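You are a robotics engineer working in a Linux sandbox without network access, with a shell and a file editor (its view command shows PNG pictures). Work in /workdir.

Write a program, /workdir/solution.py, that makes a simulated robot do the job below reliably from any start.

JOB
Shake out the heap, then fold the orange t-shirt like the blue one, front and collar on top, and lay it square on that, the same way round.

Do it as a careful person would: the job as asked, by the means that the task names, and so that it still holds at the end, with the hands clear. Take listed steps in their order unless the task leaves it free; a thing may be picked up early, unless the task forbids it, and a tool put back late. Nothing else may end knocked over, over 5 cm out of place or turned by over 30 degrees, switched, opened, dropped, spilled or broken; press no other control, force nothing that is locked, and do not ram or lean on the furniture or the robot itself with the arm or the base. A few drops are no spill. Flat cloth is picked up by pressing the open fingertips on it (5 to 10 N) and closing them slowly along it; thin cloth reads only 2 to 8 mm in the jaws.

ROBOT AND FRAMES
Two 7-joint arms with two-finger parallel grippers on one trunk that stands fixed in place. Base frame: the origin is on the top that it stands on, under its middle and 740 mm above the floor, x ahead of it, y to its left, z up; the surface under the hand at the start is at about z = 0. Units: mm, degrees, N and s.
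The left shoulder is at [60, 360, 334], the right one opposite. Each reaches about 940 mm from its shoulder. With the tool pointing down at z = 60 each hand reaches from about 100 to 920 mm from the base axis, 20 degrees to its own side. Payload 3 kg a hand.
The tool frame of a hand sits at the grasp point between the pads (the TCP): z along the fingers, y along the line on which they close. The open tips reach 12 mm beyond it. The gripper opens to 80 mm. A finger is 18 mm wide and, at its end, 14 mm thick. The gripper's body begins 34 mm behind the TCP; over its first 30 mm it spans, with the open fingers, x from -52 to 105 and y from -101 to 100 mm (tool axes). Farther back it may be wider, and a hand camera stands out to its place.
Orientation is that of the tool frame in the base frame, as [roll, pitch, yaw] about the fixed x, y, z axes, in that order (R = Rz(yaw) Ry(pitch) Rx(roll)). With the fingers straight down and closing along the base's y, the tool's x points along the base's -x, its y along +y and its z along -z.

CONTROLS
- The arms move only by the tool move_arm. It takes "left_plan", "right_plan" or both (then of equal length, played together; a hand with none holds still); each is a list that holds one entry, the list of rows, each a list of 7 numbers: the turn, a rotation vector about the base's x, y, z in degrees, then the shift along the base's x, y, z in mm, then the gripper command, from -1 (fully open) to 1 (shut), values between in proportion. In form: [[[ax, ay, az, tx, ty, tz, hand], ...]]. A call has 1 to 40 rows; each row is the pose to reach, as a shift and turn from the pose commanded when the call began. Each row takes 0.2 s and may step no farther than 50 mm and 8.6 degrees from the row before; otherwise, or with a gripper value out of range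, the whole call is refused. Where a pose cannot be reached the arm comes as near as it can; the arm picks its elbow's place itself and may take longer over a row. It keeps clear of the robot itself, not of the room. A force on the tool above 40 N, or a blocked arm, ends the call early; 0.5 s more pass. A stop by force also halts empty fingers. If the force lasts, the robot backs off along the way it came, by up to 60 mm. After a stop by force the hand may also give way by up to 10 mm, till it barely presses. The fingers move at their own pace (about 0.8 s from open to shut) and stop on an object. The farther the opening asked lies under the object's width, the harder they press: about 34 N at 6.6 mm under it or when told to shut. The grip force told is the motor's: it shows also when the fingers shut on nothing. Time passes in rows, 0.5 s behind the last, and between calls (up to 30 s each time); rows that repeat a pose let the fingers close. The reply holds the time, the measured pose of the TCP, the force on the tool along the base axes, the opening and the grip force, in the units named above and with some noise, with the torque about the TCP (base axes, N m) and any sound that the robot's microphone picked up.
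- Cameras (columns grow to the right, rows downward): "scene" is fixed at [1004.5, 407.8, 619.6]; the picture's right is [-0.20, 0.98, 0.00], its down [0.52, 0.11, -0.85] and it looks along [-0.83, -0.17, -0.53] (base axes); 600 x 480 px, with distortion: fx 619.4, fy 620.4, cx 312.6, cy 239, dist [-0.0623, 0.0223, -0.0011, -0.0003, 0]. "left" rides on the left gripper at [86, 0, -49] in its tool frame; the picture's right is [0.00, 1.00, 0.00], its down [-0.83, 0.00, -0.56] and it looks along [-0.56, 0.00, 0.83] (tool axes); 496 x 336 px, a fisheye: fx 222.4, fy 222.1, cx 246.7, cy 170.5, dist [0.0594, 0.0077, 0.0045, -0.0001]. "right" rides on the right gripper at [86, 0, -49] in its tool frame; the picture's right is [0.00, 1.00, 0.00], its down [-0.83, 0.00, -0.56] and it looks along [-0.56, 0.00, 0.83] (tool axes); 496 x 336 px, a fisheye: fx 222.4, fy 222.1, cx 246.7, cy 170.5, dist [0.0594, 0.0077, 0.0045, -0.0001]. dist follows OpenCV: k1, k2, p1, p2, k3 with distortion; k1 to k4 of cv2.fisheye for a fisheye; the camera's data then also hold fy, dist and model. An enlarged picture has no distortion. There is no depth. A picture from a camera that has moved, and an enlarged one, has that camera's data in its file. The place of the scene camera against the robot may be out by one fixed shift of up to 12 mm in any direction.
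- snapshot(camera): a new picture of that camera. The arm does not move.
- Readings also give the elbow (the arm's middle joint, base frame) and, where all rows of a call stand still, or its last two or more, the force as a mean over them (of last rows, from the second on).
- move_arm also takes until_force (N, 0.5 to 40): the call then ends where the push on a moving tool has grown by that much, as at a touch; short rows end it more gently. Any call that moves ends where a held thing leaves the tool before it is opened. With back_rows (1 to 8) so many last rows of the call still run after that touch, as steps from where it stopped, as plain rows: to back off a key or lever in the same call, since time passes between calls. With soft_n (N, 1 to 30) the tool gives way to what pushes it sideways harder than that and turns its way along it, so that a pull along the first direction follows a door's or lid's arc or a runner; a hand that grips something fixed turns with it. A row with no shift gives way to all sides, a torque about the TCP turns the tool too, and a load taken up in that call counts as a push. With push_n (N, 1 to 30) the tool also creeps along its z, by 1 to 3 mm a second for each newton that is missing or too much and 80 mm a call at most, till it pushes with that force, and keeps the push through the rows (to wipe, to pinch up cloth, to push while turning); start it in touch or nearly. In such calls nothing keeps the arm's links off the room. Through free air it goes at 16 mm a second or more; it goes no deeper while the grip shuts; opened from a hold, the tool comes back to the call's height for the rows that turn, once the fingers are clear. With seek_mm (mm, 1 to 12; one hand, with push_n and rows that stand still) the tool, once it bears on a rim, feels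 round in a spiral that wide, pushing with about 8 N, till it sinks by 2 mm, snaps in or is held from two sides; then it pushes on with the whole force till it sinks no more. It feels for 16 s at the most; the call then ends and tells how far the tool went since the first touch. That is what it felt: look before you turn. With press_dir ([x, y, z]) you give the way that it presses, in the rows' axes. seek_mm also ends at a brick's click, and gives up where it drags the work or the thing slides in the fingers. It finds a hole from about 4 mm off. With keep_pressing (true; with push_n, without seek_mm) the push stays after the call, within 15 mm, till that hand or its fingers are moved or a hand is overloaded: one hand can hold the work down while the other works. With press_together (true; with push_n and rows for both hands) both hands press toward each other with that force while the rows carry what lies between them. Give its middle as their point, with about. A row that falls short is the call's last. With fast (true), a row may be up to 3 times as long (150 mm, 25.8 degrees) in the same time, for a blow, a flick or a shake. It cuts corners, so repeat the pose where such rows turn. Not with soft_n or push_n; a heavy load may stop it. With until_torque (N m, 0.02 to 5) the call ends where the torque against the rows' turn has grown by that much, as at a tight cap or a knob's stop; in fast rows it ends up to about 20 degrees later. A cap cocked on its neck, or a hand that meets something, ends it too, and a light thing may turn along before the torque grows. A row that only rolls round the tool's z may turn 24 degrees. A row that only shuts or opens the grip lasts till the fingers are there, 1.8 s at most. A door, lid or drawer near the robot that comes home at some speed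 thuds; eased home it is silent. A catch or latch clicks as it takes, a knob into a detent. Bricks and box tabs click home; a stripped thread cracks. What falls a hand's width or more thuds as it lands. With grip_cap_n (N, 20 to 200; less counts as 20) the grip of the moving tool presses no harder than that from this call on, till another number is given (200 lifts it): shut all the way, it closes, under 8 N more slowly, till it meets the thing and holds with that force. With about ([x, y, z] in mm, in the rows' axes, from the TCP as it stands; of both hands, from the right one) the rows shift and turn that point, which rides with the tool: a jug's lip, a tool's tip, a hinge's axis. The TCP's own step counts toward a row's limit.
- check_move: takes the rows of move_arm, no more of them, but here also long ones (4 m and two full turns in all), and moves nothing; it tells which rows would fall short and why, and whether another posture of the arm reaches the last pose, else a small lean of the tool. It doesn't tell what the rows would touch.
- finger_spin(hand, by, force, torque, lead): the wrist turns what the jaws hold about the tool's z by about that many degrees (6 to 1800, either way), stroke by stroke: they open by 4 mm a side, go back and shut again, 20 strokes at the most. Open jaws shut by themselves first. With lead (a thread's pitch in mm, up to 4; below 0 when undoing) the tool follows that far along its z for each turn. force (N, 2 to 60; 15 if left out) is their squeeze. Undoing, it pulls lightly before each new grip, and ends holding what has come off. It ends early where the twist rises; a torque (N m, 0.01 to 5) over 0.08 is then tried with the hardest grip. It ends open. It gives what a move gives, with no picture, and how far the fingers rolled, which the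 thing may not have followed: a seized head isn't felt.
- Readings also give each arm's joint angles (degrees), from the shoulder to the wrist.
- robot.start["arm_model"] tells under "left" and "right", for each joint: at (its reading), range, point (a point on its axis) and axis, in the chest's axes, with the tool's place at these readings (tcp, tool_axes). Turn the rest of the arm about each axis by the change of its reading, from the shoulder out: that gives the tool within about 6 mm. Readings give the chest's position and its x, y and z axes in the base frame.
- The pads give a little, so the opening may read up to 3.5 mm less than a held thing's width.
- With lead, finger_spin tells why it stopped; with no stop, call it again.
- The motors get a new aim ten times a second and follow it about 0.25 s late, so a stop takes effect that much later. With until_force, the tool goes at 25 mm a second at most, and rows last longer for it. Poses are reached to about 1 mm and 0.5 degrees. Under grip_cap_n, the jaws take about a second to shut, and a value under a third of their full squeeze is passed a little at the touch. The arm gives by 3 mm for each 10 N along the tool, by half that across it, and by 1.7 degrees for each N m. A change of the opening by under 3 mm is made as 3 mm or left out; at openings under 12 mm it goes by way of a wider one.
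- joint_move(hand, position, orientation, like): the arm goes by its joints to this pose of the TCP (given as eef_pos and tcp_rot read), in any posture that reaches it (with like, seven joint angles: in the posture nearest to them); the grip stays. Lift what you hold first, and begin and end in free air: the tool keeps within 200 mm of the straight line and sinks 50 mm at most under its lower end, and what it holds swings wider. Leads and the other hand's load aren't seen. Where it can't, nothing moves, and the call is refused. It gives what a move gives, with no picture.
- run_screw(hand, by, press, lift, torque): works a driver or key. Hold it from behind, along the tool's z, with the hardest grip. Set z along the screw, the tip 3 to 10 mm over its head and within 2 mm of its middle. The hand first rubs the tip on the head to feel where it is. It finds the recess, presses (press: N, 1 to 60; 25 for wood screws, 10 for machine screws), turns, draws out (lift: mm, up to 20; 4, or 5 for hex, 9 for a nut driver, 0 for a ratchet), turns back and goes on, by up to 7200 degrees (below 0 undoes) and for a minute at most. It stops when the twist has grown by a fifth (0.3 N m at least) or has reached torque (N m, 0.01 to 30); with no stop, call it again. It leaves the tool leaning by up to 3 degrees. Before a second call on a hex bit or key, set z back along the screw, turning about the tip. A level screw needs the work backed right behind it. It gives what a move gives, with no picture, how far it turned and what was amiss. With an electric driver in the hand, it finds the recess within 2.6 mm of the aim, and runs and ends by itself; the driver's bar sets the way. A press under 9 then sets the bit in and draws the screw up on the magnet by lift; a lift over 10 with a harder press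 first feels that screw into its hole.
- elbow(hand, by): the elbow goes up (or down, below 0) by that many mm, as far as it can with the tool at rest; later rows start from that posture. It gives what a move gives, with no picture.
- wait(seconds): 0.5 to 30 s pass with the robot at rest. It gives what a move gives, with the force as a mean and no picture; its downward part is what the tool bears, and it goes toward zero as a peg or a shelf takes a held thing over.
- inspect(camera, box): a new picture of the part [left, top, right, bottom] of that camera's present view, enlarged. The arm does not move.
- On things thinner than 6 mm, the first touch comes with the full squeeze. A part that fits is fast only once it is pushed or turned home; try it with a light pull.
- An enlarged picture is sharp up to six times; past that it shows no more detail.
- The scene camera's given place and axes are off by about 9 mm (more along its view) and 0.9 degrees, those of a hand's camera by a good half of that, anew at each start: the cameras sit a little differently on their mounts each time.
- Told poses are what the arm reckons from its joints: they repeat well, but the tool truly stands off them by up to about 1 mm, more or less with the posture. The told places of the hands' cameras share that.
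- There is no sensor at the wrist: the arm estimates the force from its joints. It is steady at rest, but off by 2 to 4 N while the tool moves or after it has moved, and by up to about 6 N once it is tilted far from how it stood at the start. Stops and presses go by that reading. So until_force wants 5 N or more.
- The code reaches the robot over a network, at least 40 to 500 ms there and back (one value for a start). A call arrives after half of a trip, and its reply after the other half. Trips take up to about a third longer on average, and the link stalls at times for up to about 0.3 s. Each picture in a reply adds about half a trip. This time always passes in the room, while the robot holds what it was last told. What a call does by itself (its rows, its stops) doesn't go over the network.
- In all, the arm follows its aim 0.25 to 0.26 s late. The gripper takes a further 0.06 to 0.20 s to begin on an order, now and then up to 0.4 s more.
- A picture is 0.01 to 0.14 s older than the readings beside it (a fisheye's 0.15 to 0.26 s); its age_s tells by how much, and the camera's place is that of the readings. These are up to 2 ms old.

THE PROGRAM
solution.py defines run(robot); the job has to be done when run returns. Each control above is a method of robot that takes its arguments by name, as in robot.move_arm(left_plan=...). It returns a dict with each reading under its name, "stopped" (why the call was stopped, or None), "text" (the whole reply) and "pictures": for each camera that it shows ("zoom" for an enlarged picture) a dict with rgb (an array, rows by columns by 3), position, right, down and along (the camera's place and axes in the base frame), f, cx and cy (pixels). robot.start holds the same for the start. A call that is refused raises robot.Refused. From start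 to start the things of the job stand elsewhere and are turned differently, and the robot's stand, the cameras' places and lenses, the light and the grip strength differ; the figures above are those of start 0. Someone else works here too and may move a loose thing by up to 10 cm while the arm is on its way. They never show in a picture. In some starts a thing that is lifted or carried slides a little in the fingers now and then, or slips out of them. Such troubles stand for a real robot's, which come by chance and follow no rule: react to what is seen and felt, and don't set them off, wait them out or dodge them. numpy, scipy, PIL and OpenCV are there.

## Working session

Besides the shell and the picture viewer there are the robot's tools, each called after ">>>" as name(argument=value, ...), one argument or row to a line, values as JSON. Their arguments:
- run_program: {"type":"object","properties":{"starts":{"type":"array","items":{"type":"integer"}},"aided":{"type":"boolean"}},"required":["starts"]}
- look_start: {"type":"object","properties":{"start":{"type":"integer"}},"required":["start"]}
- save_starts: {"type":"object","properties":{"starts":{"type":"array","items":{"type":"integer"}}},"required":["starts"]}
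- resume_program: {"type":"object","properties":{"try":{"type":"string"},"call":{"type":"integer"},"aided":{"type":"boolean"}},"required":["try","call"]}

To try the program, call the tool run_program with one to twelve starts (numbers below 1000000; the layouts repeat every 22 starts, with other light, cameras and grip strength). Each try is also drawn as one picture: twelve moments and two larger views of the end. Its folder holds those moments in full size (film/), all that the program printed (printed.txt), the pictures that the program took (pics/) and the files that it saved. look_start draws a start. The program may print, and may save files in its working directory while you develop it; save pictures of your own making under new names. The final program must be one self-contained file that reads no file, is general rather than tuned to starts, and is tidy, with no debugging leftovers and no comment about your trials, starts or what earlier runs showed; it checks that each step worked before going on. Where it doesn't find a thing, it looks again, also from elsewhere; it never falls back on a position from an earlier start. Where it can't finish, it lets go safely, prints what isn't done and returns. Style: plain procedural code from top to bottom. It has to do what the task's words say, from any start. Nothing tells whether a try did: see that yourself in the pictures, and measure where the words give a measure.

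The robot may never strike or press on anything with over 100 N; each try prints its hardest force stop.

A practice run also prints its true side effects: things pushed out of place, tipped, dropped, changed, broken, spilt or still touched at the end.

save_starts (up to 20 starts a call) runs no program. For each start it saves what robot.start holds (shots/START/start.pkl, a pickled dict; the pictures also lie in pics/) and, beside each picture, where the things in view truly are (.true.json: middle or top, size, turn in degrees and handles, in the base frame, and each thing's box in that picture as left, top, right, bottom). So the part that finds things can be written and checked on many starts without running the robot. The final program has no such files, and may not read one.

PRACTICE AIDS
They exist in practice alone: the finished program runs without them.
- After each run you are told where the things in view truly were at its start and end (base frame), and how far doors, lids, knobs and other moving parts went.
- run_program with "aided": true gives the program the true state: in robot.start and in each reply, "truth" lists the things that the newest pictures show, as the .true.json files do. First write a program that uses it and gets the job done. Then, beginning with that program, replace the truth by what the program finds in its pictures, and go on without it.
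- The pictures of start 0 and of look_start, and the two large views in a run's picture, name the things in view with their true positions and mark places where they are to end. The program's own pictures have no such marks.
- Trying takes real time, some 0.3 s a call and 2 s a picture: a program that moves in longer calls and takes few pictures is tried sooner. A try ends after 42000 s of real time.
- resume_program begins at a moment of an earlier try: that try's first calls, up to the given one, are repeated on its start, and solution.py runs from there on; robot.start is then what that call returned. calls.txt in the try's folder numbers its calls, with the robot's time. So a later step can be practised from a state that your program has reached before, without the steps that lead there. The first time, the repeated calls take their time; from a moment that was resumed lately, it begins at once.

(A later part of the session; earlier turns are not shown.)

```bash
cd /workdir && cat dev/parts/3_*.py
```

```text
# ---------------------------------------------------------------- seeing

def camera_axes(picture):
    return np.array([picture["right"], picture["down"], picture["along"]], float).T


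def corrected(picture):
    """The picture with its camera's place and axes put right."""
    error, axes = scene["camera_error"][HANDS.index(picture["hand"])], camera_axes(picture)
    right, down, along = (axes @ Rotation.from_rotvec(error[3:], degrees=True).as_matrix()).T
    return {**picture, "position": picture["position"] + axes @ error[:3], "right": right, "down": down, "along": along}


def from_above(picture, z, grid=GRID):
    """The logarithm of a hand camera's colours at the grid's places; nan where it does not see them."""
    x, y, depth = np.moveaxis((in_space(grid, z) - picture["position"]) @ camera_axes(picture), -1, 0)
    angle = np.arctan2(np.hypot(x, y), depth)
    spread = angle * np.polyval([*picture["dist"][3::-1], 1], angle**2) / (np.hypot(x, y) + 1e-9)
    u, v = picture["cx"] + picture["f"] * x * spread, picture["cy"] + picture["fy"] * y * spread
    rgb = cv2.GaussianBlur(picture["rgb"].astype("f4"), (0, 0), 0.6)
    colours = np.log(cv2.remap(rgb, u.astype("f4"), v.astype("f4"), cv2.INTER_LINEAR) + 4)
    above_fingers = v < picture["cy"] + 60
    colours[~(above_fingers & (v > 1) & (u > 1) & (u < rgb.shape[1] - 2) & (angle < 1.02))] = np.nan
    return colours


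def warmth(colours):
    return colours[..., 0] - colours[..., 2]


def redness(colours):
    return colours[..., 0] - 1.5 * colours[..., 1] + 0.5 * colours[..., 2]


def disc(mm):
    return cv2.getStructuringElement(cv2.MORPH_ELLIPSE, (2 * round(mm / CELL) + 1,) * 2)


def grown(mask, mm):
    return cv2.dilate(mask.astype("u1"), disc(mm)) > 0


def cleaned(mask, mm):
    return cv2.morphologyEx(mask.astype("u1"), cv2.MORPH_OPEN, disc(mm)) > 0


def value_at(image, p):
    cell = (np.asarray(p) - GRID[0, 0]) / CELL
    return image[np.clip(np.rint(cell.real).astype(int), 0, GRID.shape[0] - 1),
                 np.clip(np.rint(cell.imag).astype(int), 0, GRID.shape[1] - 1)]


def area(mask):
    return mask.sum() * CELL**2


def blobs(mask):
    """The mask's separate parts with their holes filled, the largest first."""
    contours = cv2.findContours(mask.astype("u1"), cv2.RETR_EXTERNAL, cv2.CHAIN_APPROX_NONE)[0]
    return [cv2.drawContours(np.zeros(mask.shape, "u1"), [c], 0, 1, -1) > 0
            for c in sorted(contours, key=cv2.contourArea, reverse=True)[:4]]


def even_outline(corners, smooth=1):
    """Points about 6 mm apart along a closed polygon, with their outward normals."""
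    corners = np.r_[corners, corners[0]]
    way = np.r_[0, np.cumsum(abs(np.diff(corners)))]
    points = np.interp(np.linspace(0, way[-1], max(int(way[-1] / 6), 8), endpoint=False), way, corners)
    normals = unit(np.roll(points, -smooth) - np.roll(points, smooth)) / 1j
    return points, normals * np.sign((points.conj() * normals).real.sum())


def outline(mask):
    contour = max(cv2.findContours(mask.astype("u1"), cv2.RETR_EXTERNAL, cv2.CHAIN_APPROX_NONE)[0], key=len)
    points, normals = even_outline(GRID[contour[:, 0, 1], contour[:, 0, 0]], 2)
    return points + normals * CELL / 2, normals


def misfit(edge, model, frame):
    """Distances between seen points (rows) and model points (columns); large where they face apart."""
    facing = (edge[1][:, None] / (model[1] * frame[1])).real
    return abs(edge[0][:, None] - place(frame, model[0])) + 100 * over(0.85 - facing)


def refine(edge, model, frame):
    """Slides and turns the frame till the model lies on the nearest parts of the seen edge."""
    origin, direction = frame
    for reach in (16, 12, 9, 7, 5, 5):
        distances = misfit(edge, model, (origin, direction))
        nearest, weight = distances.argmin(1), np.exp(-(distances.min(1) / reach) ** 2 / 4)
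        points, normals = place((origin, direction), model[0][nearest]), model[1][nearest] * direction
        pivot = np.average(points, weights=weight + 1e-9)
        slopes = np.c_[normals.real, normals.imag, (1j * (points - pivot) / normals).real / 100] * weight[:, None]
        gaps = ((edge[0] - points) / normals).real * weight
        x, y, turn = np.linalg.solve(slopes.T @ slopes + 0.3 * np.eye(3), slopes.T @ gaps)
        origin = pivot + x + 1j * y + (origin - pivot) * np.exp(1j * turn / 100)
        direction = direction * np.exp(1j * turn / 100)
    return origin, direction


def fits(edge, model, directions, count):
    """Frames in which the model lies on much of the seen edge, found by voting."""
    found, middle = [], edge[0].mean()
    for direction in directions:
        i, j = np.nonzero((edge[1][:, None] / (model[1] * direction)).real > 0.96)
        cells = (edge[0][i] - model[0][j] * direction - middle) / 6 + 100 + 100j
        votes = np.histogram2d(cells.real, cells.imag, 200, [[0, 200]] * 2)[0]
        votes = cv2.GaussianBlur(votes, (0, 0), 1)
        x, y = np.unravel_index(votes.argmax(), votes.shape)
        found.append((votes.max(), middle + 6 * (x - 99.5 + 1j * (y - 99.5)), direction))
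    peaks = []
    for _, origin, direction in sorted(found, key=lambda f: -f[0]):
        if all(abs(origin - o) + 200 * abs(direction - d) > 60 for o, d in peaks):
            peaks.append((origin, direction))
    return [refine(edge, model, frame) for frame in peaks[:count]]


def matched(edge, model, frame, tolerance=8):
    """For each model point, how well (0 to 1) the seen edge runs through it."""
    return np.exp(-(over(misfit(edge, model, frame).min(0) - 3) / tolerance) ** 2)


def grain_matches(pictures):
    """Pairs of rays (two picture numbers, two directions in their cameras) that meet the same wood grain."""
    grains = []
    for picture in pictures:
        colours = from_above(picture, 0)
        wood = (warmth(colours) > 0.35) & (redness(colours) < 0.27)
        grey = np.nan_to_num(colours.mean(-1), nan=4)
        grain = cv2.GaussianBlur(grey, (0, 0), 0.5) - cv2.GaussianBlur(grey, (0, 0), 4)
        grain /= np.sqrt(cv2.GaussianBlur(grain**2, (0, 0), 8) + 1e-4)
        wood &= (abs(GRID.real - 380) < 430) & (abs(GRID.imag) < 680)
        grains.append((np.clip(128 + 45 * grain, 0, 255).astype("u1"), ~grown(~wood, 28)))
    pairs = []
    for i, j in zip(*np.triu_indices(len(pictures), 1)):
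        both = (grains[i][1] & grains[j][1]).astype("u1")
        spots = cv2.goodFeaturesToTrack(grains[i][0], 150, 0.01, 12, mask=both, blockSize=15)
        for u, v in [] if spots is None else spots[:, 0].astype(int):
            window, patch = grains[j][0][v - 21:v + 22, u - 21:u + 22], grains[i][0][v - 13:v + 14, u - 13:u + 14]
            score = cv2.matchTemplate(window, patch, cv2.TM_CCOEFF_NORMED)
            a, b = np.unravel_index(score.argmax(), score.shape)
            if score[a, b] < 0.55 or min(a, b) < 1 or max(a, b) > 15:
                continue
            peak = score[a - 1:a + 2, b - 1:b + 2]
            da, db = np.gradient(peak)
            mixed = (da[1, 2] - da[1, 0]) / 2
            bend = [[np.diff(peak[:, 1], 2)[0], mixed], [mixed, np.diff(peak[1], 2)[0]]]
            if np.linalg.eigvalsh(bend).max() < -0.015:
                shift = CELL * flat([a - 8, b - 8] - np.linalg.solve(bend, [da[1, 1], db[1, 1]]))
                rays = [(in_space(p, 0) - pictures[k]["position"]) @ camera_axes(pictures[k])
                        for k, p in ((i, GRID[v, u]), (j, GRID[v, u] + shift))]
                pairs.append([i, j, *rays[0], *rays[1]])
    return np.array(pairs).reshape(-1, 8)


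def calibrate(pictures):
    """Finds how the hand cameras sit on their mounts, so that all pictures agree on the table's grain."""
    def disagreement(error, pairs, scale):
        scene["camera_error"] = error.reshape(2, 6)
        views = [corrected(p) for p in pictures]
        places, axes = np.array([v["position"] for v in views]), np.array([camera_axes(v) for v in views])
        hits = []
        for k, ray in ((pairs[:, 0].astype(int), pairs[:, 2:5]), (pairs[:, 1].astype(int), pairs[:, 5:])):
            ray = np.einsum("nij,nj->ni", axes[k], ray)
            hits.append(places[k, :2] - ray[:, :2] * places[k, 2:] / ray[:, 2:])
        return np.r_[(hits[0] - hits[1]).ravel() / scale, error / np.tile([4, 4, 6, 0.5, 0.5, 0.5], 2)]

    scene["camera_error"] = np.zeros((2, 6))
    for scale in (3, 1):
        pairs = grain_matches([corrected(p) for p in pictures])
        best = least_squares(disagreement, scene["camera_error"].ravel(), loss="cauchy", args=(pairs, scale))
        scene["camera_error"] = best.x.reshape(2, 6)


def median_seen(views):
    """The median over the views that see a place; 0 where none does."""
    views = np.sort(views, 0)
    count = np.isfinite(views).sum(0, keepdims=True)
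    middle = [np.take_along_axis(views, k, 0)[0] for k in (over(count - 1) // 2, count // 2)]
    return np.nan_to_num(np.mean(middle, 0))


def find_pile(pictures):
    """Finds the blue shirt, its height from the pictures' parallax and its collar from outline and seam."""
    model, guess = even_outline(mirrored(FOLDED)), 30
    views = [from_above(p, guess) for p in pictures]
    best = (0.6, None)
    for blob in blobs(cleaned(median_seen([warmth(v) for v in views]) < -0.1, 10)):
        edge = outline(blob)
        for frame in fits(edge, model, heading(np.arange(0, 360, 5)), 1):
            best = max(best, (matched(edge, model, frame).mean(), blob), key=lambda b: b[0])
    if best[1] is None:
        return False
    near = grown(best[1], 25)
    whole = [k for k, v in enumerate(views) if np.isfinite(v[near]).all()
             and 0.85 < area(near & (warmth(v) < -0.1)) / area(best[1]) < 1.2]
    if not whole:
        return False
    slopes, places = [[0, 0, 0.05]], [0.05 * guess]
    for k in whole:
        middle, eye = GRID[near & (warmth(views[k]) < -0.1)].mean(), np.array(pictures[k]["position"])
        lean = (flat(eye) - middle) / (eye[2] - guess)
        slopes += [[1, 0, -lean.real], [0, 1, -lean.imag]]
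        places += [(middle - lean * guess).real, (middle - lean * guess).imag]
    x, y, z = np.linalg.lstsq(slopes, places, rcond=None)[0]
    scene["pile_top"] = z + 13
    colours = median_seen([from_above(pictures[k], z + 8) for k in whole])
    edge = outline(blobs(cleaned(near & (warmth(colours) < -0.1), 10))[0])
    grey = cv2.GaussianBlur(colours.mean(-1), (0, 0), 1)

    def likeness(frame):
        seam = value_at(grey, place(frame, COLLAR - 14)) - value_at(grey, place(frame, COLLAR))
        return matched(edge, model, frame, 4).mean() + 3 * np.median(seam)

    first = fits(edge, model, heading(np.arange(0, 360, 5)), 1)[0]
    scene["pile"] = max((refine(edge, model, (x + 1j * y, first[1] * 1j**k)) for k in range(4)), key=likeness)
    return True


def find_table(pictures):
    """Finds the table's four edges. One that does not show clearly is put just beyond what stands on it."""
    slopes = []
    for colours in (from_above(p, 0) for p in pictures):
        tints = cv2.GaussianBlur(np.dstack([warmth(colours), 2 * redness(colours), colours.mean(-1) / 2]), (0, 0), 1.3)
        slopes.append(np.gradient(tints, CELL, axis=(0, 1)))
    slope = flat(np.moveaxis(median_seen(slopes), 0, -1))
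    strength = length(abs(slope))[..., 0]
    steep = strength > 0.002
    weight = np.minimum(strength[steep] / 0.006, 1) * CELL**2 / 12
    slope, points = slope[steep] / strength[steep][:, None], GRID[steep]
    standing = np.r_[list(SHOULDER.values()), place(scene["pile"], mirrored(FOLDED))]

    def edge_toward(normal):
        nearest = (standing / normal).real.max()
        beyond = (points / normal).real - nearest
        square_on = ((slope / normal).real ** 2).sum(1) ** 2
        lengths = np.bincount((beyond[beyond > 0] / 4).astype(int), (weight * square_on)[beyond > 0], 400)
        lengths = np.convolve(lengths, np.ones(3), "same") - np.convolve(lengths, np.ones(21) / 7, "same")
        return lengths.max(), nearest + (4 * lengths.argmax() + 2 if lengths.max() > 280 else 45)

    def sides(angle):
        return np.array([edge_toward(heading(angle) * 1j**k) for k in range(4)])

    angle = max(np.arange(0, 90, 1.5), key=lambda a: sides(a)[:, 0].sum())
    angle = max(angle + np.arange(-1, 1.1, 0.5), key=lambda a: sides(a)[:, 0].sum())
    scene["table"] = heading(angle) * 1j ** np.arange(4), sides(angle)[:, 1]


def follow_pile(pictures):
    """Keeps the pile's place up to date from as much of its edge as shows."""
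    points, normals = [], []
    for picture in pictures:
        colours = from_above(picture, scene["pile_top"] - 5)
        blue = cleaned((warmth(colours) < -0.1) & (abs(GRID - scene["pile"][0]) < 260), 5)
        blue &= outside(scene["table"], GRID) < 20
        for blob in blobs(blue):
            p, n = outline(blob)
            beside = value_at(colours, p + 9 * n)
            free = (redness(beside) < scene["wood"] + 0.1) & (warmth(beside) > 0.5) & (area(blob) > 1500)
            points, normals = np.r_[points, p[free]], np.r_[normals, n[free]]
    if len(points) > 40:
        edge, model = (points, normals), even_outline(mirrored(FOLDED))
        frames = fits(edge, model, scene["pile"][1] * heading(np.arange(-40, 41, 5)), 1)
        frames.append(refine(edge, model, scene["pile"]))
        shares = [matched(edge, model, frame, 4).mean() for frame in frames]
        if max(shares) > 0.45:
            scene["pile"] = frames[int(shares[1] > shares[0] - 0.1)]


def find_shirt(colours):
    """What a view from above shows of the orange shirt, or None."""
    on_table = (outside(scene["table"], GRID) < -3) & (abs(GRID) > 70)
    for h in HANDS:
        on_table &= abs(GRID - SHOULDER[h]) > 105
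    red, warm = (cv2.GaussianBlur(tint(colours), (0, 0), 0.7) for tint in (redness, warmth))
    wood = on_table & (warm > 0.5) & (red < 0.27)
    if area(wood) < 5000:
        return None
    scene["wood"] = np.median(red[wood])
    orange = cleaned(on_table & (red > scene["wood"] + 0.125) & (warm > red + 0.33), 2.5)
    parts = blobs(orange)
    if not parts or area(parts[0]) < 4000:
        return None
    pale = cleaned((warm < 0.55) & (warm > -0.05) & ~grown(warm < -0.2, 8), 4)
    near = grown(parts[0], 40)
    pale &= near & (outside(convex_sides(GRID[orange & near]), GRID) < 0)
    mask = blobs(orange | grown(pale, 4))[0]
    return {"mask": mask, "edge": outline(mask), "print": GRID[pale & mask], "middle": GRID[mask].mean(),
            "whole": np.isfinite(red[grown(mask, 10)]).all()}


def eye(p, z, yaw, tilt=-22):
    """The pose that puts a hand's camera at this place."""
    poses = pose(p, z, yaw, tilt, 80)
    poses[..., :3] -= CAMERA @ tool_axes(poses)
    return poses


def snap(hands):
    now["robot"].wait(seconds=0.5)
    return [{**now["robot"].snapshot(camera=h)["pictures"][h], "hand": h} for h in hands]


def survey(turn=0):
    """Looks over the whole table from six places; gives the middle of the orange shirt, or None."""
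    pictures = []
    for p, z, yaw, tilt in ((400 + 200j, 620, 0, -22), (430 + 400j, 500, -80, -22), (520 + 230j, 520, -165, -30)):
        travel({h: eye(p.real + 1j * SIDE[h] * (p.imag + 2 * turn), z, SIDE[h] * (yaw + turn), tilt) for h in HANDS})
        pictures += snap(HANDS)
    calibrate(pictures)
    pictures = [corrected(p) for p in pictures]
    if not find_pile(pictures):
        return None
    find_table(pictures)
    colours = median_seen([from_above(p, 4) for p in pictures])
    shirt = find_shirt(colours)
    return shirt and shirt["middle"]


def look(p):
    """Looks down on the shirt that is thought to lie at p; looks again till all of it is in view."""
    shirt = None
    for z in (540, 580, 620):
        choices = []
        for h in HANDS:
            poses = eye(p, z, -90 * SIDE[h] + np.arange(-120, 121, 15), -22)
            effort = abs(poses[:, 3] - now[h][3]) + abs(p - SHOULDER[h]) - 30 * np.minimum(room({h: poses}), 25)
            choices.append((effort.min(), h, poses[effort.argmin()]))
        _, h, goal = min(choices, key=lambda c: c[0])
        travel({h: goal})
        picture = corrected(snap([h])[0])
        follow_pile([picture])
        shirt = find_shirt(from_above(picture, height(GRID) + 4))
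        if shirt and shirt["whole"]:
            break
        p = shirt["middle"] if shirt else p
    return shirt
```

```bash
cd /workdir && cat dev/parts/4_*.py dev/parts/5_*.py
```

```text
# ---------------------------------------------------------------- handling cloth

def holding(hands, middle, z, angle, span):
    """Poses of shut hands that stand span apart along angle, with their cameras outward."""
    poses = {}
    for h in hands:
        p = middle + SIDE[h] * heading(angle) * span / 2
        tilt = 10 * (len(hands) == 2) * (np.asarray(span) < 200)
        poses[h] = pose(p, np.maximum(z, height(p) + 22), angle - 90 - 90 * SIDE[h], tilt, 0)
    return poses


def descent(grips, inward, opening, levels):
    """Poses above the grips, with the jaws open and the inner finger over its grip."""
    ways = {}
    for h, grip in grips.items():
        p = flat(grip)[..., None] - np.asarray(inward)[..., None] * opening / 2
        top = np.maximum(height(flat(grip)[..., None], 25), height(2 * p - flat(grip)[..., None], 25))
        ways[h] = pose(p, top + levels, grip[..., 3:4], grip[..., 4:5], opening)
    return ways


def pinch_room(grips, inward, opening):
    return room(descent(grips, inward, opening, np.array([130, 60, 15]))).min(-1)


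def check_hold(hands):
    for h in hands:
        if not 0.7 < now["reply"][h + "_opening"] < 22:
            raise RuntimeError(f"the {h} hand holds no cloth")


def pinch(grips, inward, opening, force=7):
    """Presses the open fingertips on the cloth and shuts them, the inner finger standing still."""
    ways = descent(grips, inward, opening, np.array([130, 60, 35, 24]))
    travel({h: way[0] for h, way in ways.items()})
    go({h: way[1] for h, way in ways.items()}, 100)
    go({h: way[2:] for h, way in ways.items()})
    beside_pile = any(-20 < off_pile(flat(grip)) < 50 for grip in grips.values())
    gaps = np.array([opening] * (12 if beside_pile else 4) + [0.7 * opening, max(0.4 * opening, 12), 0, 0])
    go({h: pose(flat(grip) - inward * gaps / 2, *now[h][2:5], gaps) for h, grip in grips.items()},
       push_n=force, press_dir=[0, 0, -1])
    check_hold(grips)


def let_go(hands, toward, opening, stroke=0, climb=0):
    """Opens with one finger standing still, strokes the cloth's edge flat and rises."""
    shifts = toward * (opening * np.array([0.25] + [0.5] * 6) + stroke * np.array([0, 0, 0, 0.5, 1, 1, 1]))
    rises = np.array([0, 0, 0, climb / 2, climb, 50, 95])
    gaps = opening * np.array([0.5] + [1] * 6)
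    keep = [0, 1, 2, 3, 4, 5, 6] if stroke > 20 else [0, 1, 2, 4, 5, 6] if stroke else [0, 1, 2, 5, 6]
    go({h: pose(flat(now[h]) + shifts, now[h][2] + rises, *now[h][3:5], gaps)[keep] for h in hands})


def put_down():
    """After a hitch: lowers what is still held over the table, opens the hands and lifts them clear."""
    def attempt(ways):
        try:
            go(ways)
        except (RuntimeError, now["robot"].Refused) as hitch:
            print("while letting go:", hitch)

    note(now["robot"].wait(seconds=0.5))
    shut = [h for h in HANDS if now[h][5] < 10]
    if any(now["reply"][h + "_opening"] > 0.7 for h in shut):
        middle = np.mean([flat(now[h]) for h in shut])
        inward = unit(300 - middle) * min(over(outside(scene["table"], middle) + 120) * 1.4, 150)
        attempt({h: pose(flat(now[h]) + inward, min(now[h][2], 150), *now[h][3:5], 0) for h in shut})
        scene["shirt"] = middle + inward
    if shut:
        attempt({h: pose(flat(now[h]), *now[h][2:5], np.array([40, 40, 40])) for h in shut})
    for h in HANDS:
        if now[h][2] < 150:
            attempt({h: pose(flat(now[h]), 160, *now[h][3:6])})


# ---------------------------------------------------------------- choosing places

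def awkward(h, p):
    """How hard it is for this hand to work at p."""
    near, far = abs(p - SHOULDER[h]), abs(p - SHOULDER[h].conjugate())
    return over(300 - near) + 2 * over(260 - near) + over(near - 700) + over(300 - far) + 2 * over(200 - np.real(p))


def unsound(p):
    """How bad a place is for a pinch: too near the table's edge, or on the pile's."""
    beyond = off_pile(p)
    return 3 * over(outside(scene["table"], p) + 45) + over(np.minimum(2 * (beyond + 25), 55 - beyond))


def pair_cost(left, right):
    askew = over(abs(pair_angle(left - right) - 90) - 30)
    return awkward("left", left) + awkward("right", right) + unsound(left) + unsound(right) + 0.5 * askew


def overhang(frame, points):
    """How far these points of a cloth would lie over the table's edge or against the robot."""
    p = place((frame[0][:, None], frame[1][:, None]), np.asarray(points))
    against = over(100 - abs(p)) + sum(over(130 - abs(p - SHOULDER[h])) for h in HANDS)
    return (over(outside(scene["table"], p) + 15) + against).sum(1)


def candidates(count=30000):
    """Many places on the table, each with a direction and a number between 0 and 1."""
    draw = now["dice"].uniform
    return draw(130, 720, count) + 1j * draw(-560, 560, count), heading(draw(0, 360, count)), draw(0, 1, count)


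def cheapest(cost, margin):
    """The index of the cheapest candidate that leaves the arms room (margin gives that), or None."""
    for chunk in np.argsort(cost)[:1200].reshape(-1, 60):
        spare = margin(chunk)
        if spare.max() > 6:
            return chunk[np.argmin(cost[chunk] + over(25 - spare) + 1e4 * (spare <= 6))]
    return None


# ---------------------------------------------------------------- shaking out

def hang_and_lay(grips, inward, span, drop, cost):
    """Lifts the shirt by the grips, shakes it and lays it out behind the hands. False if there is no room.

    cost rates a lay by the frame of the cloth's free end (pointing away from the hands), the hands'
    places and the length laid flat.
    """
    hands = list(grips)
    end, away, dice = candidates()
    angle = pair_angle(away * np.where(dice < 0.5, 1j, -1j)) if span else np.full(len(end), 90.0)
    laid = drop * np.minimum(0.55 + 2 * dice % 1 * 0.8, 1)
    free_end = end + away * laid
    ends = {h: flat(p) for h, p in holding(hands, end, 0, angle, span).items()}
    costs = cost((free_end, away), ends, laid) + 5 * over(abs(angle - 90) - 70)
    costs += sum(awkward(h, p) + over(outside(scene["table"], p) + 10) for h, p in ends.items())
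    costs += 2 * over(outside(scene["table"], free_end) + 60)

    first = np.mean([flat(grip) for grip in grips.values()])
    first_angle = grips[hands[0]][3] + 90 + 90 * SIDE[hands[0]]
    first_span = abs(flat(grips[hands[0]]) - flat(grips[hands[-1]]))
    top = drop + 115
    share = np.r_[0.05, 0.3, 0.55, 0.8, [1] * 14]
    back = np.r_[[-35] * 11, np.linspace(-10, drop - 60, 6), drop]
    z = np.r_[130, np.linspace(270, top, 4), top - 45, top + 45, top - 45, top + 45, top,
              drop + 70, np.linspace(drop - 20, 50, 6), 22]
    on_pile = np.r_[[0] * 10, 1, np.linspace(1, 0.3, 6), 0]
    lift, shake, lay = slice(5), slice(5, 10), slice(10, None)

    def way(k):
        middle = free_end[k, None] - away[k, None] * np.minimum(back, laid[k, None])
        return holding(hands, first + (middle - first) * share, z + height(free_end[k, None]) * on_pile,
                       first_angle + (angle[k, None] - first_angle) * share, first_span + (span - first_span) * share)

    k = cheapest(costs, lambda k: room(way(k)).min(-1))
    if k is None:
        return False
    pinch(grips, inward, 40)
    for part, speed in ((lift, 90), (shake, 140), (lay, 48)):
        go({h: p[part] for h, p in way(k).items()}, speed)
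        check_hold(hands)
    scene["shirt"] = (end[k] + free_end[k]) / 2
    scene["released"] = np.array([flat(now[h]) for h in hands])
    closing = 1j * heading(now[hands[0]][3])
    let_go(hands, closing * np.sign((closing / -away[k]).real), 32)
    return True


def tip_grip(shirt, tip):
    """A place on the cloth just inside this point of its outline."""
    near = GRID[shirt["mask"] & (abs(GRID - tip) < 45)]
    return tip + 16 * unit(near.mean() - tip)


def pair_grips(left, right):
    return holding(HANDS, (left + right) / 2, 0, pair_angle(left - right), abs(left - right))


def pair_room(left, right, inward):
    """The margin for pinching these two places, less a little where the hands stand askew."""
    askew = abs(pair_angle(left - right) - 90)
    return min(pinch_room(pair_grips(left, right), inward, 40), 30) - askew / 20 - over(askew - 90)


def either_way(a, b):
    return np.minimum(pair_cost(a, b), pair_cost(b, a))


def lay_in_line(shirt):
    """Hangs the shirt from the tip that lies farthest from where it was last held."""
    def cost(frame, ends, laid):
        return either_way(frame[0], place(frame, -laid)) + 420 - laid + overhang(frame, [60j, -60j, -150 + 90j, -150 - 90j])

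    points = shirt["edge"][0]
    far = abs(points[:, None] - scene.get("released", np.array([shirt["middle"]]))).min(1)
    far = far - unsound(points) / 3 + now["dice"].uniform(0, 4 + 30 * scene["hitches"], len(far))
    while far.max() > -1e3:
        tip = points[far.argmax()]
        far[abs(points - tip) < 25] = -1e3
        spot, choices = tip_grip(shirt, tip), []
        for h in HANDS:
            angles = 90 + np.arange(-120, 121, 15.0)
            closing = 1j * heading(angles)
            grips = holding([h], spot + 20 * closing, 0, angles, 0)
            spare = np.minimum(pinch_room(grips, closing, 40), 30)
            k = np.argmax(spare - abs(angles - 90) / 30 + 5 * abs((closing / unit(spot - tip)).imag))
            choices.append((spare[k] - abs(spot - SHOULDER[h]) / 100, {h: grips[h][k]}, closing[k]))
        spare, grips, inward = max(choices, key=lambda c: c[0])
        if spare > 0 and hang_and_lay(grips, inward, 0, 420, cost):
            return
    raise RuntimeError("the shirt is out of reach")


def spread_by(shirt, tips, span=None):
    """Takes two far tips, one in each hand, and lays out what hangs below them. False if that cannot be done."""
    def cost(frame, ends, laid):
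        hem = either_way(place(frame, -35 + 128j), place(frame, -35 - 128j))
        return hem + 290 - laid + overhang(frame, [143j, -143j, -200 + 150j, -200 - 150j])

    spots = [tip_grip(shirt, tip) for tip in tips]
    choices = [(left + 20 * inward, right + 20 * inward, inward) for left, right in (spots, spots[::-1])
               for inward in (1j * unit(left - right), -1j * unit(left - right))]
    left, right, inward = max(choices, key=lambda c: pair_room(*c))
    span = span or min(abs(left - right) + 12, 395)
    return pair_room(left, right, inward) > 0 and hang_and_lay(pair_grips(left, right), inward, span, 290, cost)


def fold_cost(frame, ends, laid):
    """How well a shirt that lies face down in this frame can have its sleeves folded and be lifted."""
    cost = 2 * pair_cost(place(frame, -38 + 72j), place(frame, -38 - 72j)) + 0.3 * (360 - laid)
    for side in (1j, -1j):
        for p in (place(frame, -100 + 150 * side), place(frame, -100 + 185 * side)):
            cost += unsound(p) + np.minimum(awkward("left", p), awkward("right", p))
        cost += 0.3 * unsound(place(frame, -100 + 58 * side))
        cost += 0.5 * sum(height(place(frame, t + 80 * side)) for t in (-30, -100, -170))
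    cost += 1e3 * (((ends["left"] - ends["right"]) / frame[1]).imag < 0)
    return cost + 10 * over(215 - laid) + overhang(frame, [-58 + 151j, -58 - 151j, -132 + 200j, -132 - 200j, 52j, -52j])


def side_cost(frame, ends, laid):
    """How well a shirt that lies in this frame can be taken by one of its sides."""
    sides = [either_way(place(frame, 20 - laid + 125 * side), place(frame, 260 - laid + 145 * side)) for side in (1j, -1j)]
    return np.minimum(*sides) + 4 * over(330 - laid) + overhang(frame, [-58 + 151j, -58 - 151j, 0, -200 + 140j, -200 - 140j])


def lay_by_hem(corners, toward_neck, cost):
    """Lays the shirt out by its hem corners, the first in the left hand. False if that cannot be done."""
    along = unit(corners[0] - corners[1])
    inward = 1j * along * np.sign((toward_neck / (1j * along)).real)
    left, right = corners + 36 * inward + 16 * along * np.array([-1, 1])
    span = np.clip(abs(left - right) + 6, 250, 262)
    return pair_room(left, right, inward) > 0 and hang_and_lay(pair_grips(left, right), inward, span, 360, cost)


def lay_by_side(shirt, corners, toward_neck):
    """Turns the shirt by one of its sides, so that the left hand can take the first of its hem corners."""
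    choices = []
    for k, corner in enumerate(corners):
        side = (corner, 1j * unit(corner - corners[1 - k]))
        side = (corner, side[1] * np.sign((toward_neck / side[1]).real))
        outward = unit(corner - corners[1 - k])
        for up in (260, 230, 200):
            start = place(side, up) - 80 * outward
            edge = start + outward * edge_along(shirt, (start, outward), 0, 1)
            if -40 < ((edge - corner) / outward).real < 90:
                spots = [place(side, 18) - 36 * outward, edge - 36 * outward]
                inward = -1j * unit(spots[0] - spots[1]) * np.sign((outward / (1j * (spots[0] - spots[1]))).real)
                for h, (left, right) in zip(HANDS, (spots, spots[::-1])):
                    spare = pair_room(left, right, inward)
                    choices.append((pair_cost(left, right) - up / 2 + 1e3 * (spare < 0), k, h, left, right, inward))
    if not choices or min(c[0] for c in choices) > 500:
        return False
    _, k, h, left, right, inward = min(choices, key=lambda c: c[0])

    def cost(frame, ends, laid):
        hem = [ends[h], ends[h] + 250 * frame[1]][::1 - 2 * k]
        return pair_cost(*hem) + 4 * over(320 - laid) + overhang(frame, [130j, -130j, -200 + 160j, -200 - 160j])

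    return hang_and_lay(pair_grips(left, right), inward, abs(left - right) + 6, 350, cost)


def recognise(shirt):
    """The frame of the flat shirt's pattern that best explains what is seen, and how well its points match."""
    pattern = mirrored(SHIRT)
    model, polygon = even_outline(pattern), np.c_[pattern.real, pattern.imag].astype("f4")

    def score(frame):
        inside = [cv2.pointPolygonTest(polygon, (p.real, p.imag), True) for p in local(frame, shirt["edge"][0])]
        stray = np.clip((-np.array(inside) - 10) / 30, 0, 1).sum()
        print_fits = face_up(shirt) and np.exp(-abs(local(frame, shirt["print"].mean()) - PRINT_SPOT) ** 2 / 25**2)
        return matched(shirt["edge"], model, frame).sum() - stray + 30 * print_fits

    frame = max(fits(shirt["edge"], model, heading(np.arange(0, 360, 4)), 10), key=score)
    return frame, model[0], matched(shirt["edge"], model, frame)


def face_up(shirt):
    return len(shirt["print"]) * CELL**2 > 1500


def corner_near(shirt, frame, corner, outward, within):
    """The outline's outermost point near this corner of the pattern, or None."""
    points = local(frame, shirt["edge"][0])
    points = points[abs(points - corner) < within]
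    return place(frame, points[np.argmax((points / outward).real)]) if len(points) else None


def ready_to_fold(shirt, frame, points, match):
    shoulders = match[(points.real > -56) & (abs(points.imag) < 135)].mean()
    sides = min(match[(abs(points.real + 200) < 22) & (side * points.imag > 0) & (abs(points.imag) < 150)].mean() for side in (1, -1))
    grips = pair_grips(place(frame, -38 + 72j), place(frame, -38 - 72j))
    return (shoulders > 0.7 and sides > 0.25 and not face_up(shirt) and abs(np.angle(frame[1], deg=True)) < 80
            and pinch_room(grips, -frame[1], 28) > 0)


def spread_further(shirt, frame, points, match):
    """Does the most that the shirt's present state allows toward lying flat; gives the kind of step."""
    last = scene.get("step") if scene["hitches"] < 2 else None
    hem = [corner_near(shirt, frame, -300 + 143j * side, -1 + 1j * side, 110) for side in (1, -1)]
    if last and None not in hem and abs(local(frame, hem[0]) - local(frame, hem[1]) - 280j) < 55:
        hem = np.array(hem[::-1] if face_up(shirt) else hem)
        if match[points.real < -300].mean() > 0.55 or match[points.real > -56].mean() > 0.6 and last == "hem":
            if lay_by_hem(hem, frame[1], fold_cost):
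                return "hem"
            if lay_by_side(shirt, hem, frame[1]):
                return "side"
            if lay_by_hem(hem[::-1], frame[1], side_cost):
                return "hem"
    sleeves = [corner_near(shirt, frame, -130 + 200j * side, 1j * side, 110) for side in (1, -1)]
    if last and last != "sleeves" and None not in sleeves and match[points.real > -190].mean() > 0.45:
        if spread_by(shirt, sleeves, 375):
            return "sleeves"
    edge = shirt["edge"][0]
    held = edge[np.argmin(abs(edge - scene.get("released", edge)[0]))]
    near = edge[abs(edge - held) < 50]
    far = edge[np.argmax(abs(edge - held) - unsound(edge) / 4)]
    ends = [near[np.argmax(abs(near - far))], far]
    if last == "tip" and abs(ends[0] - ends[1]) > 300 and spread_by(shirt, ends):
        return "ends"
    lay_in_line(shirt)
    return "tip" if "step" in scene else "heap"
```

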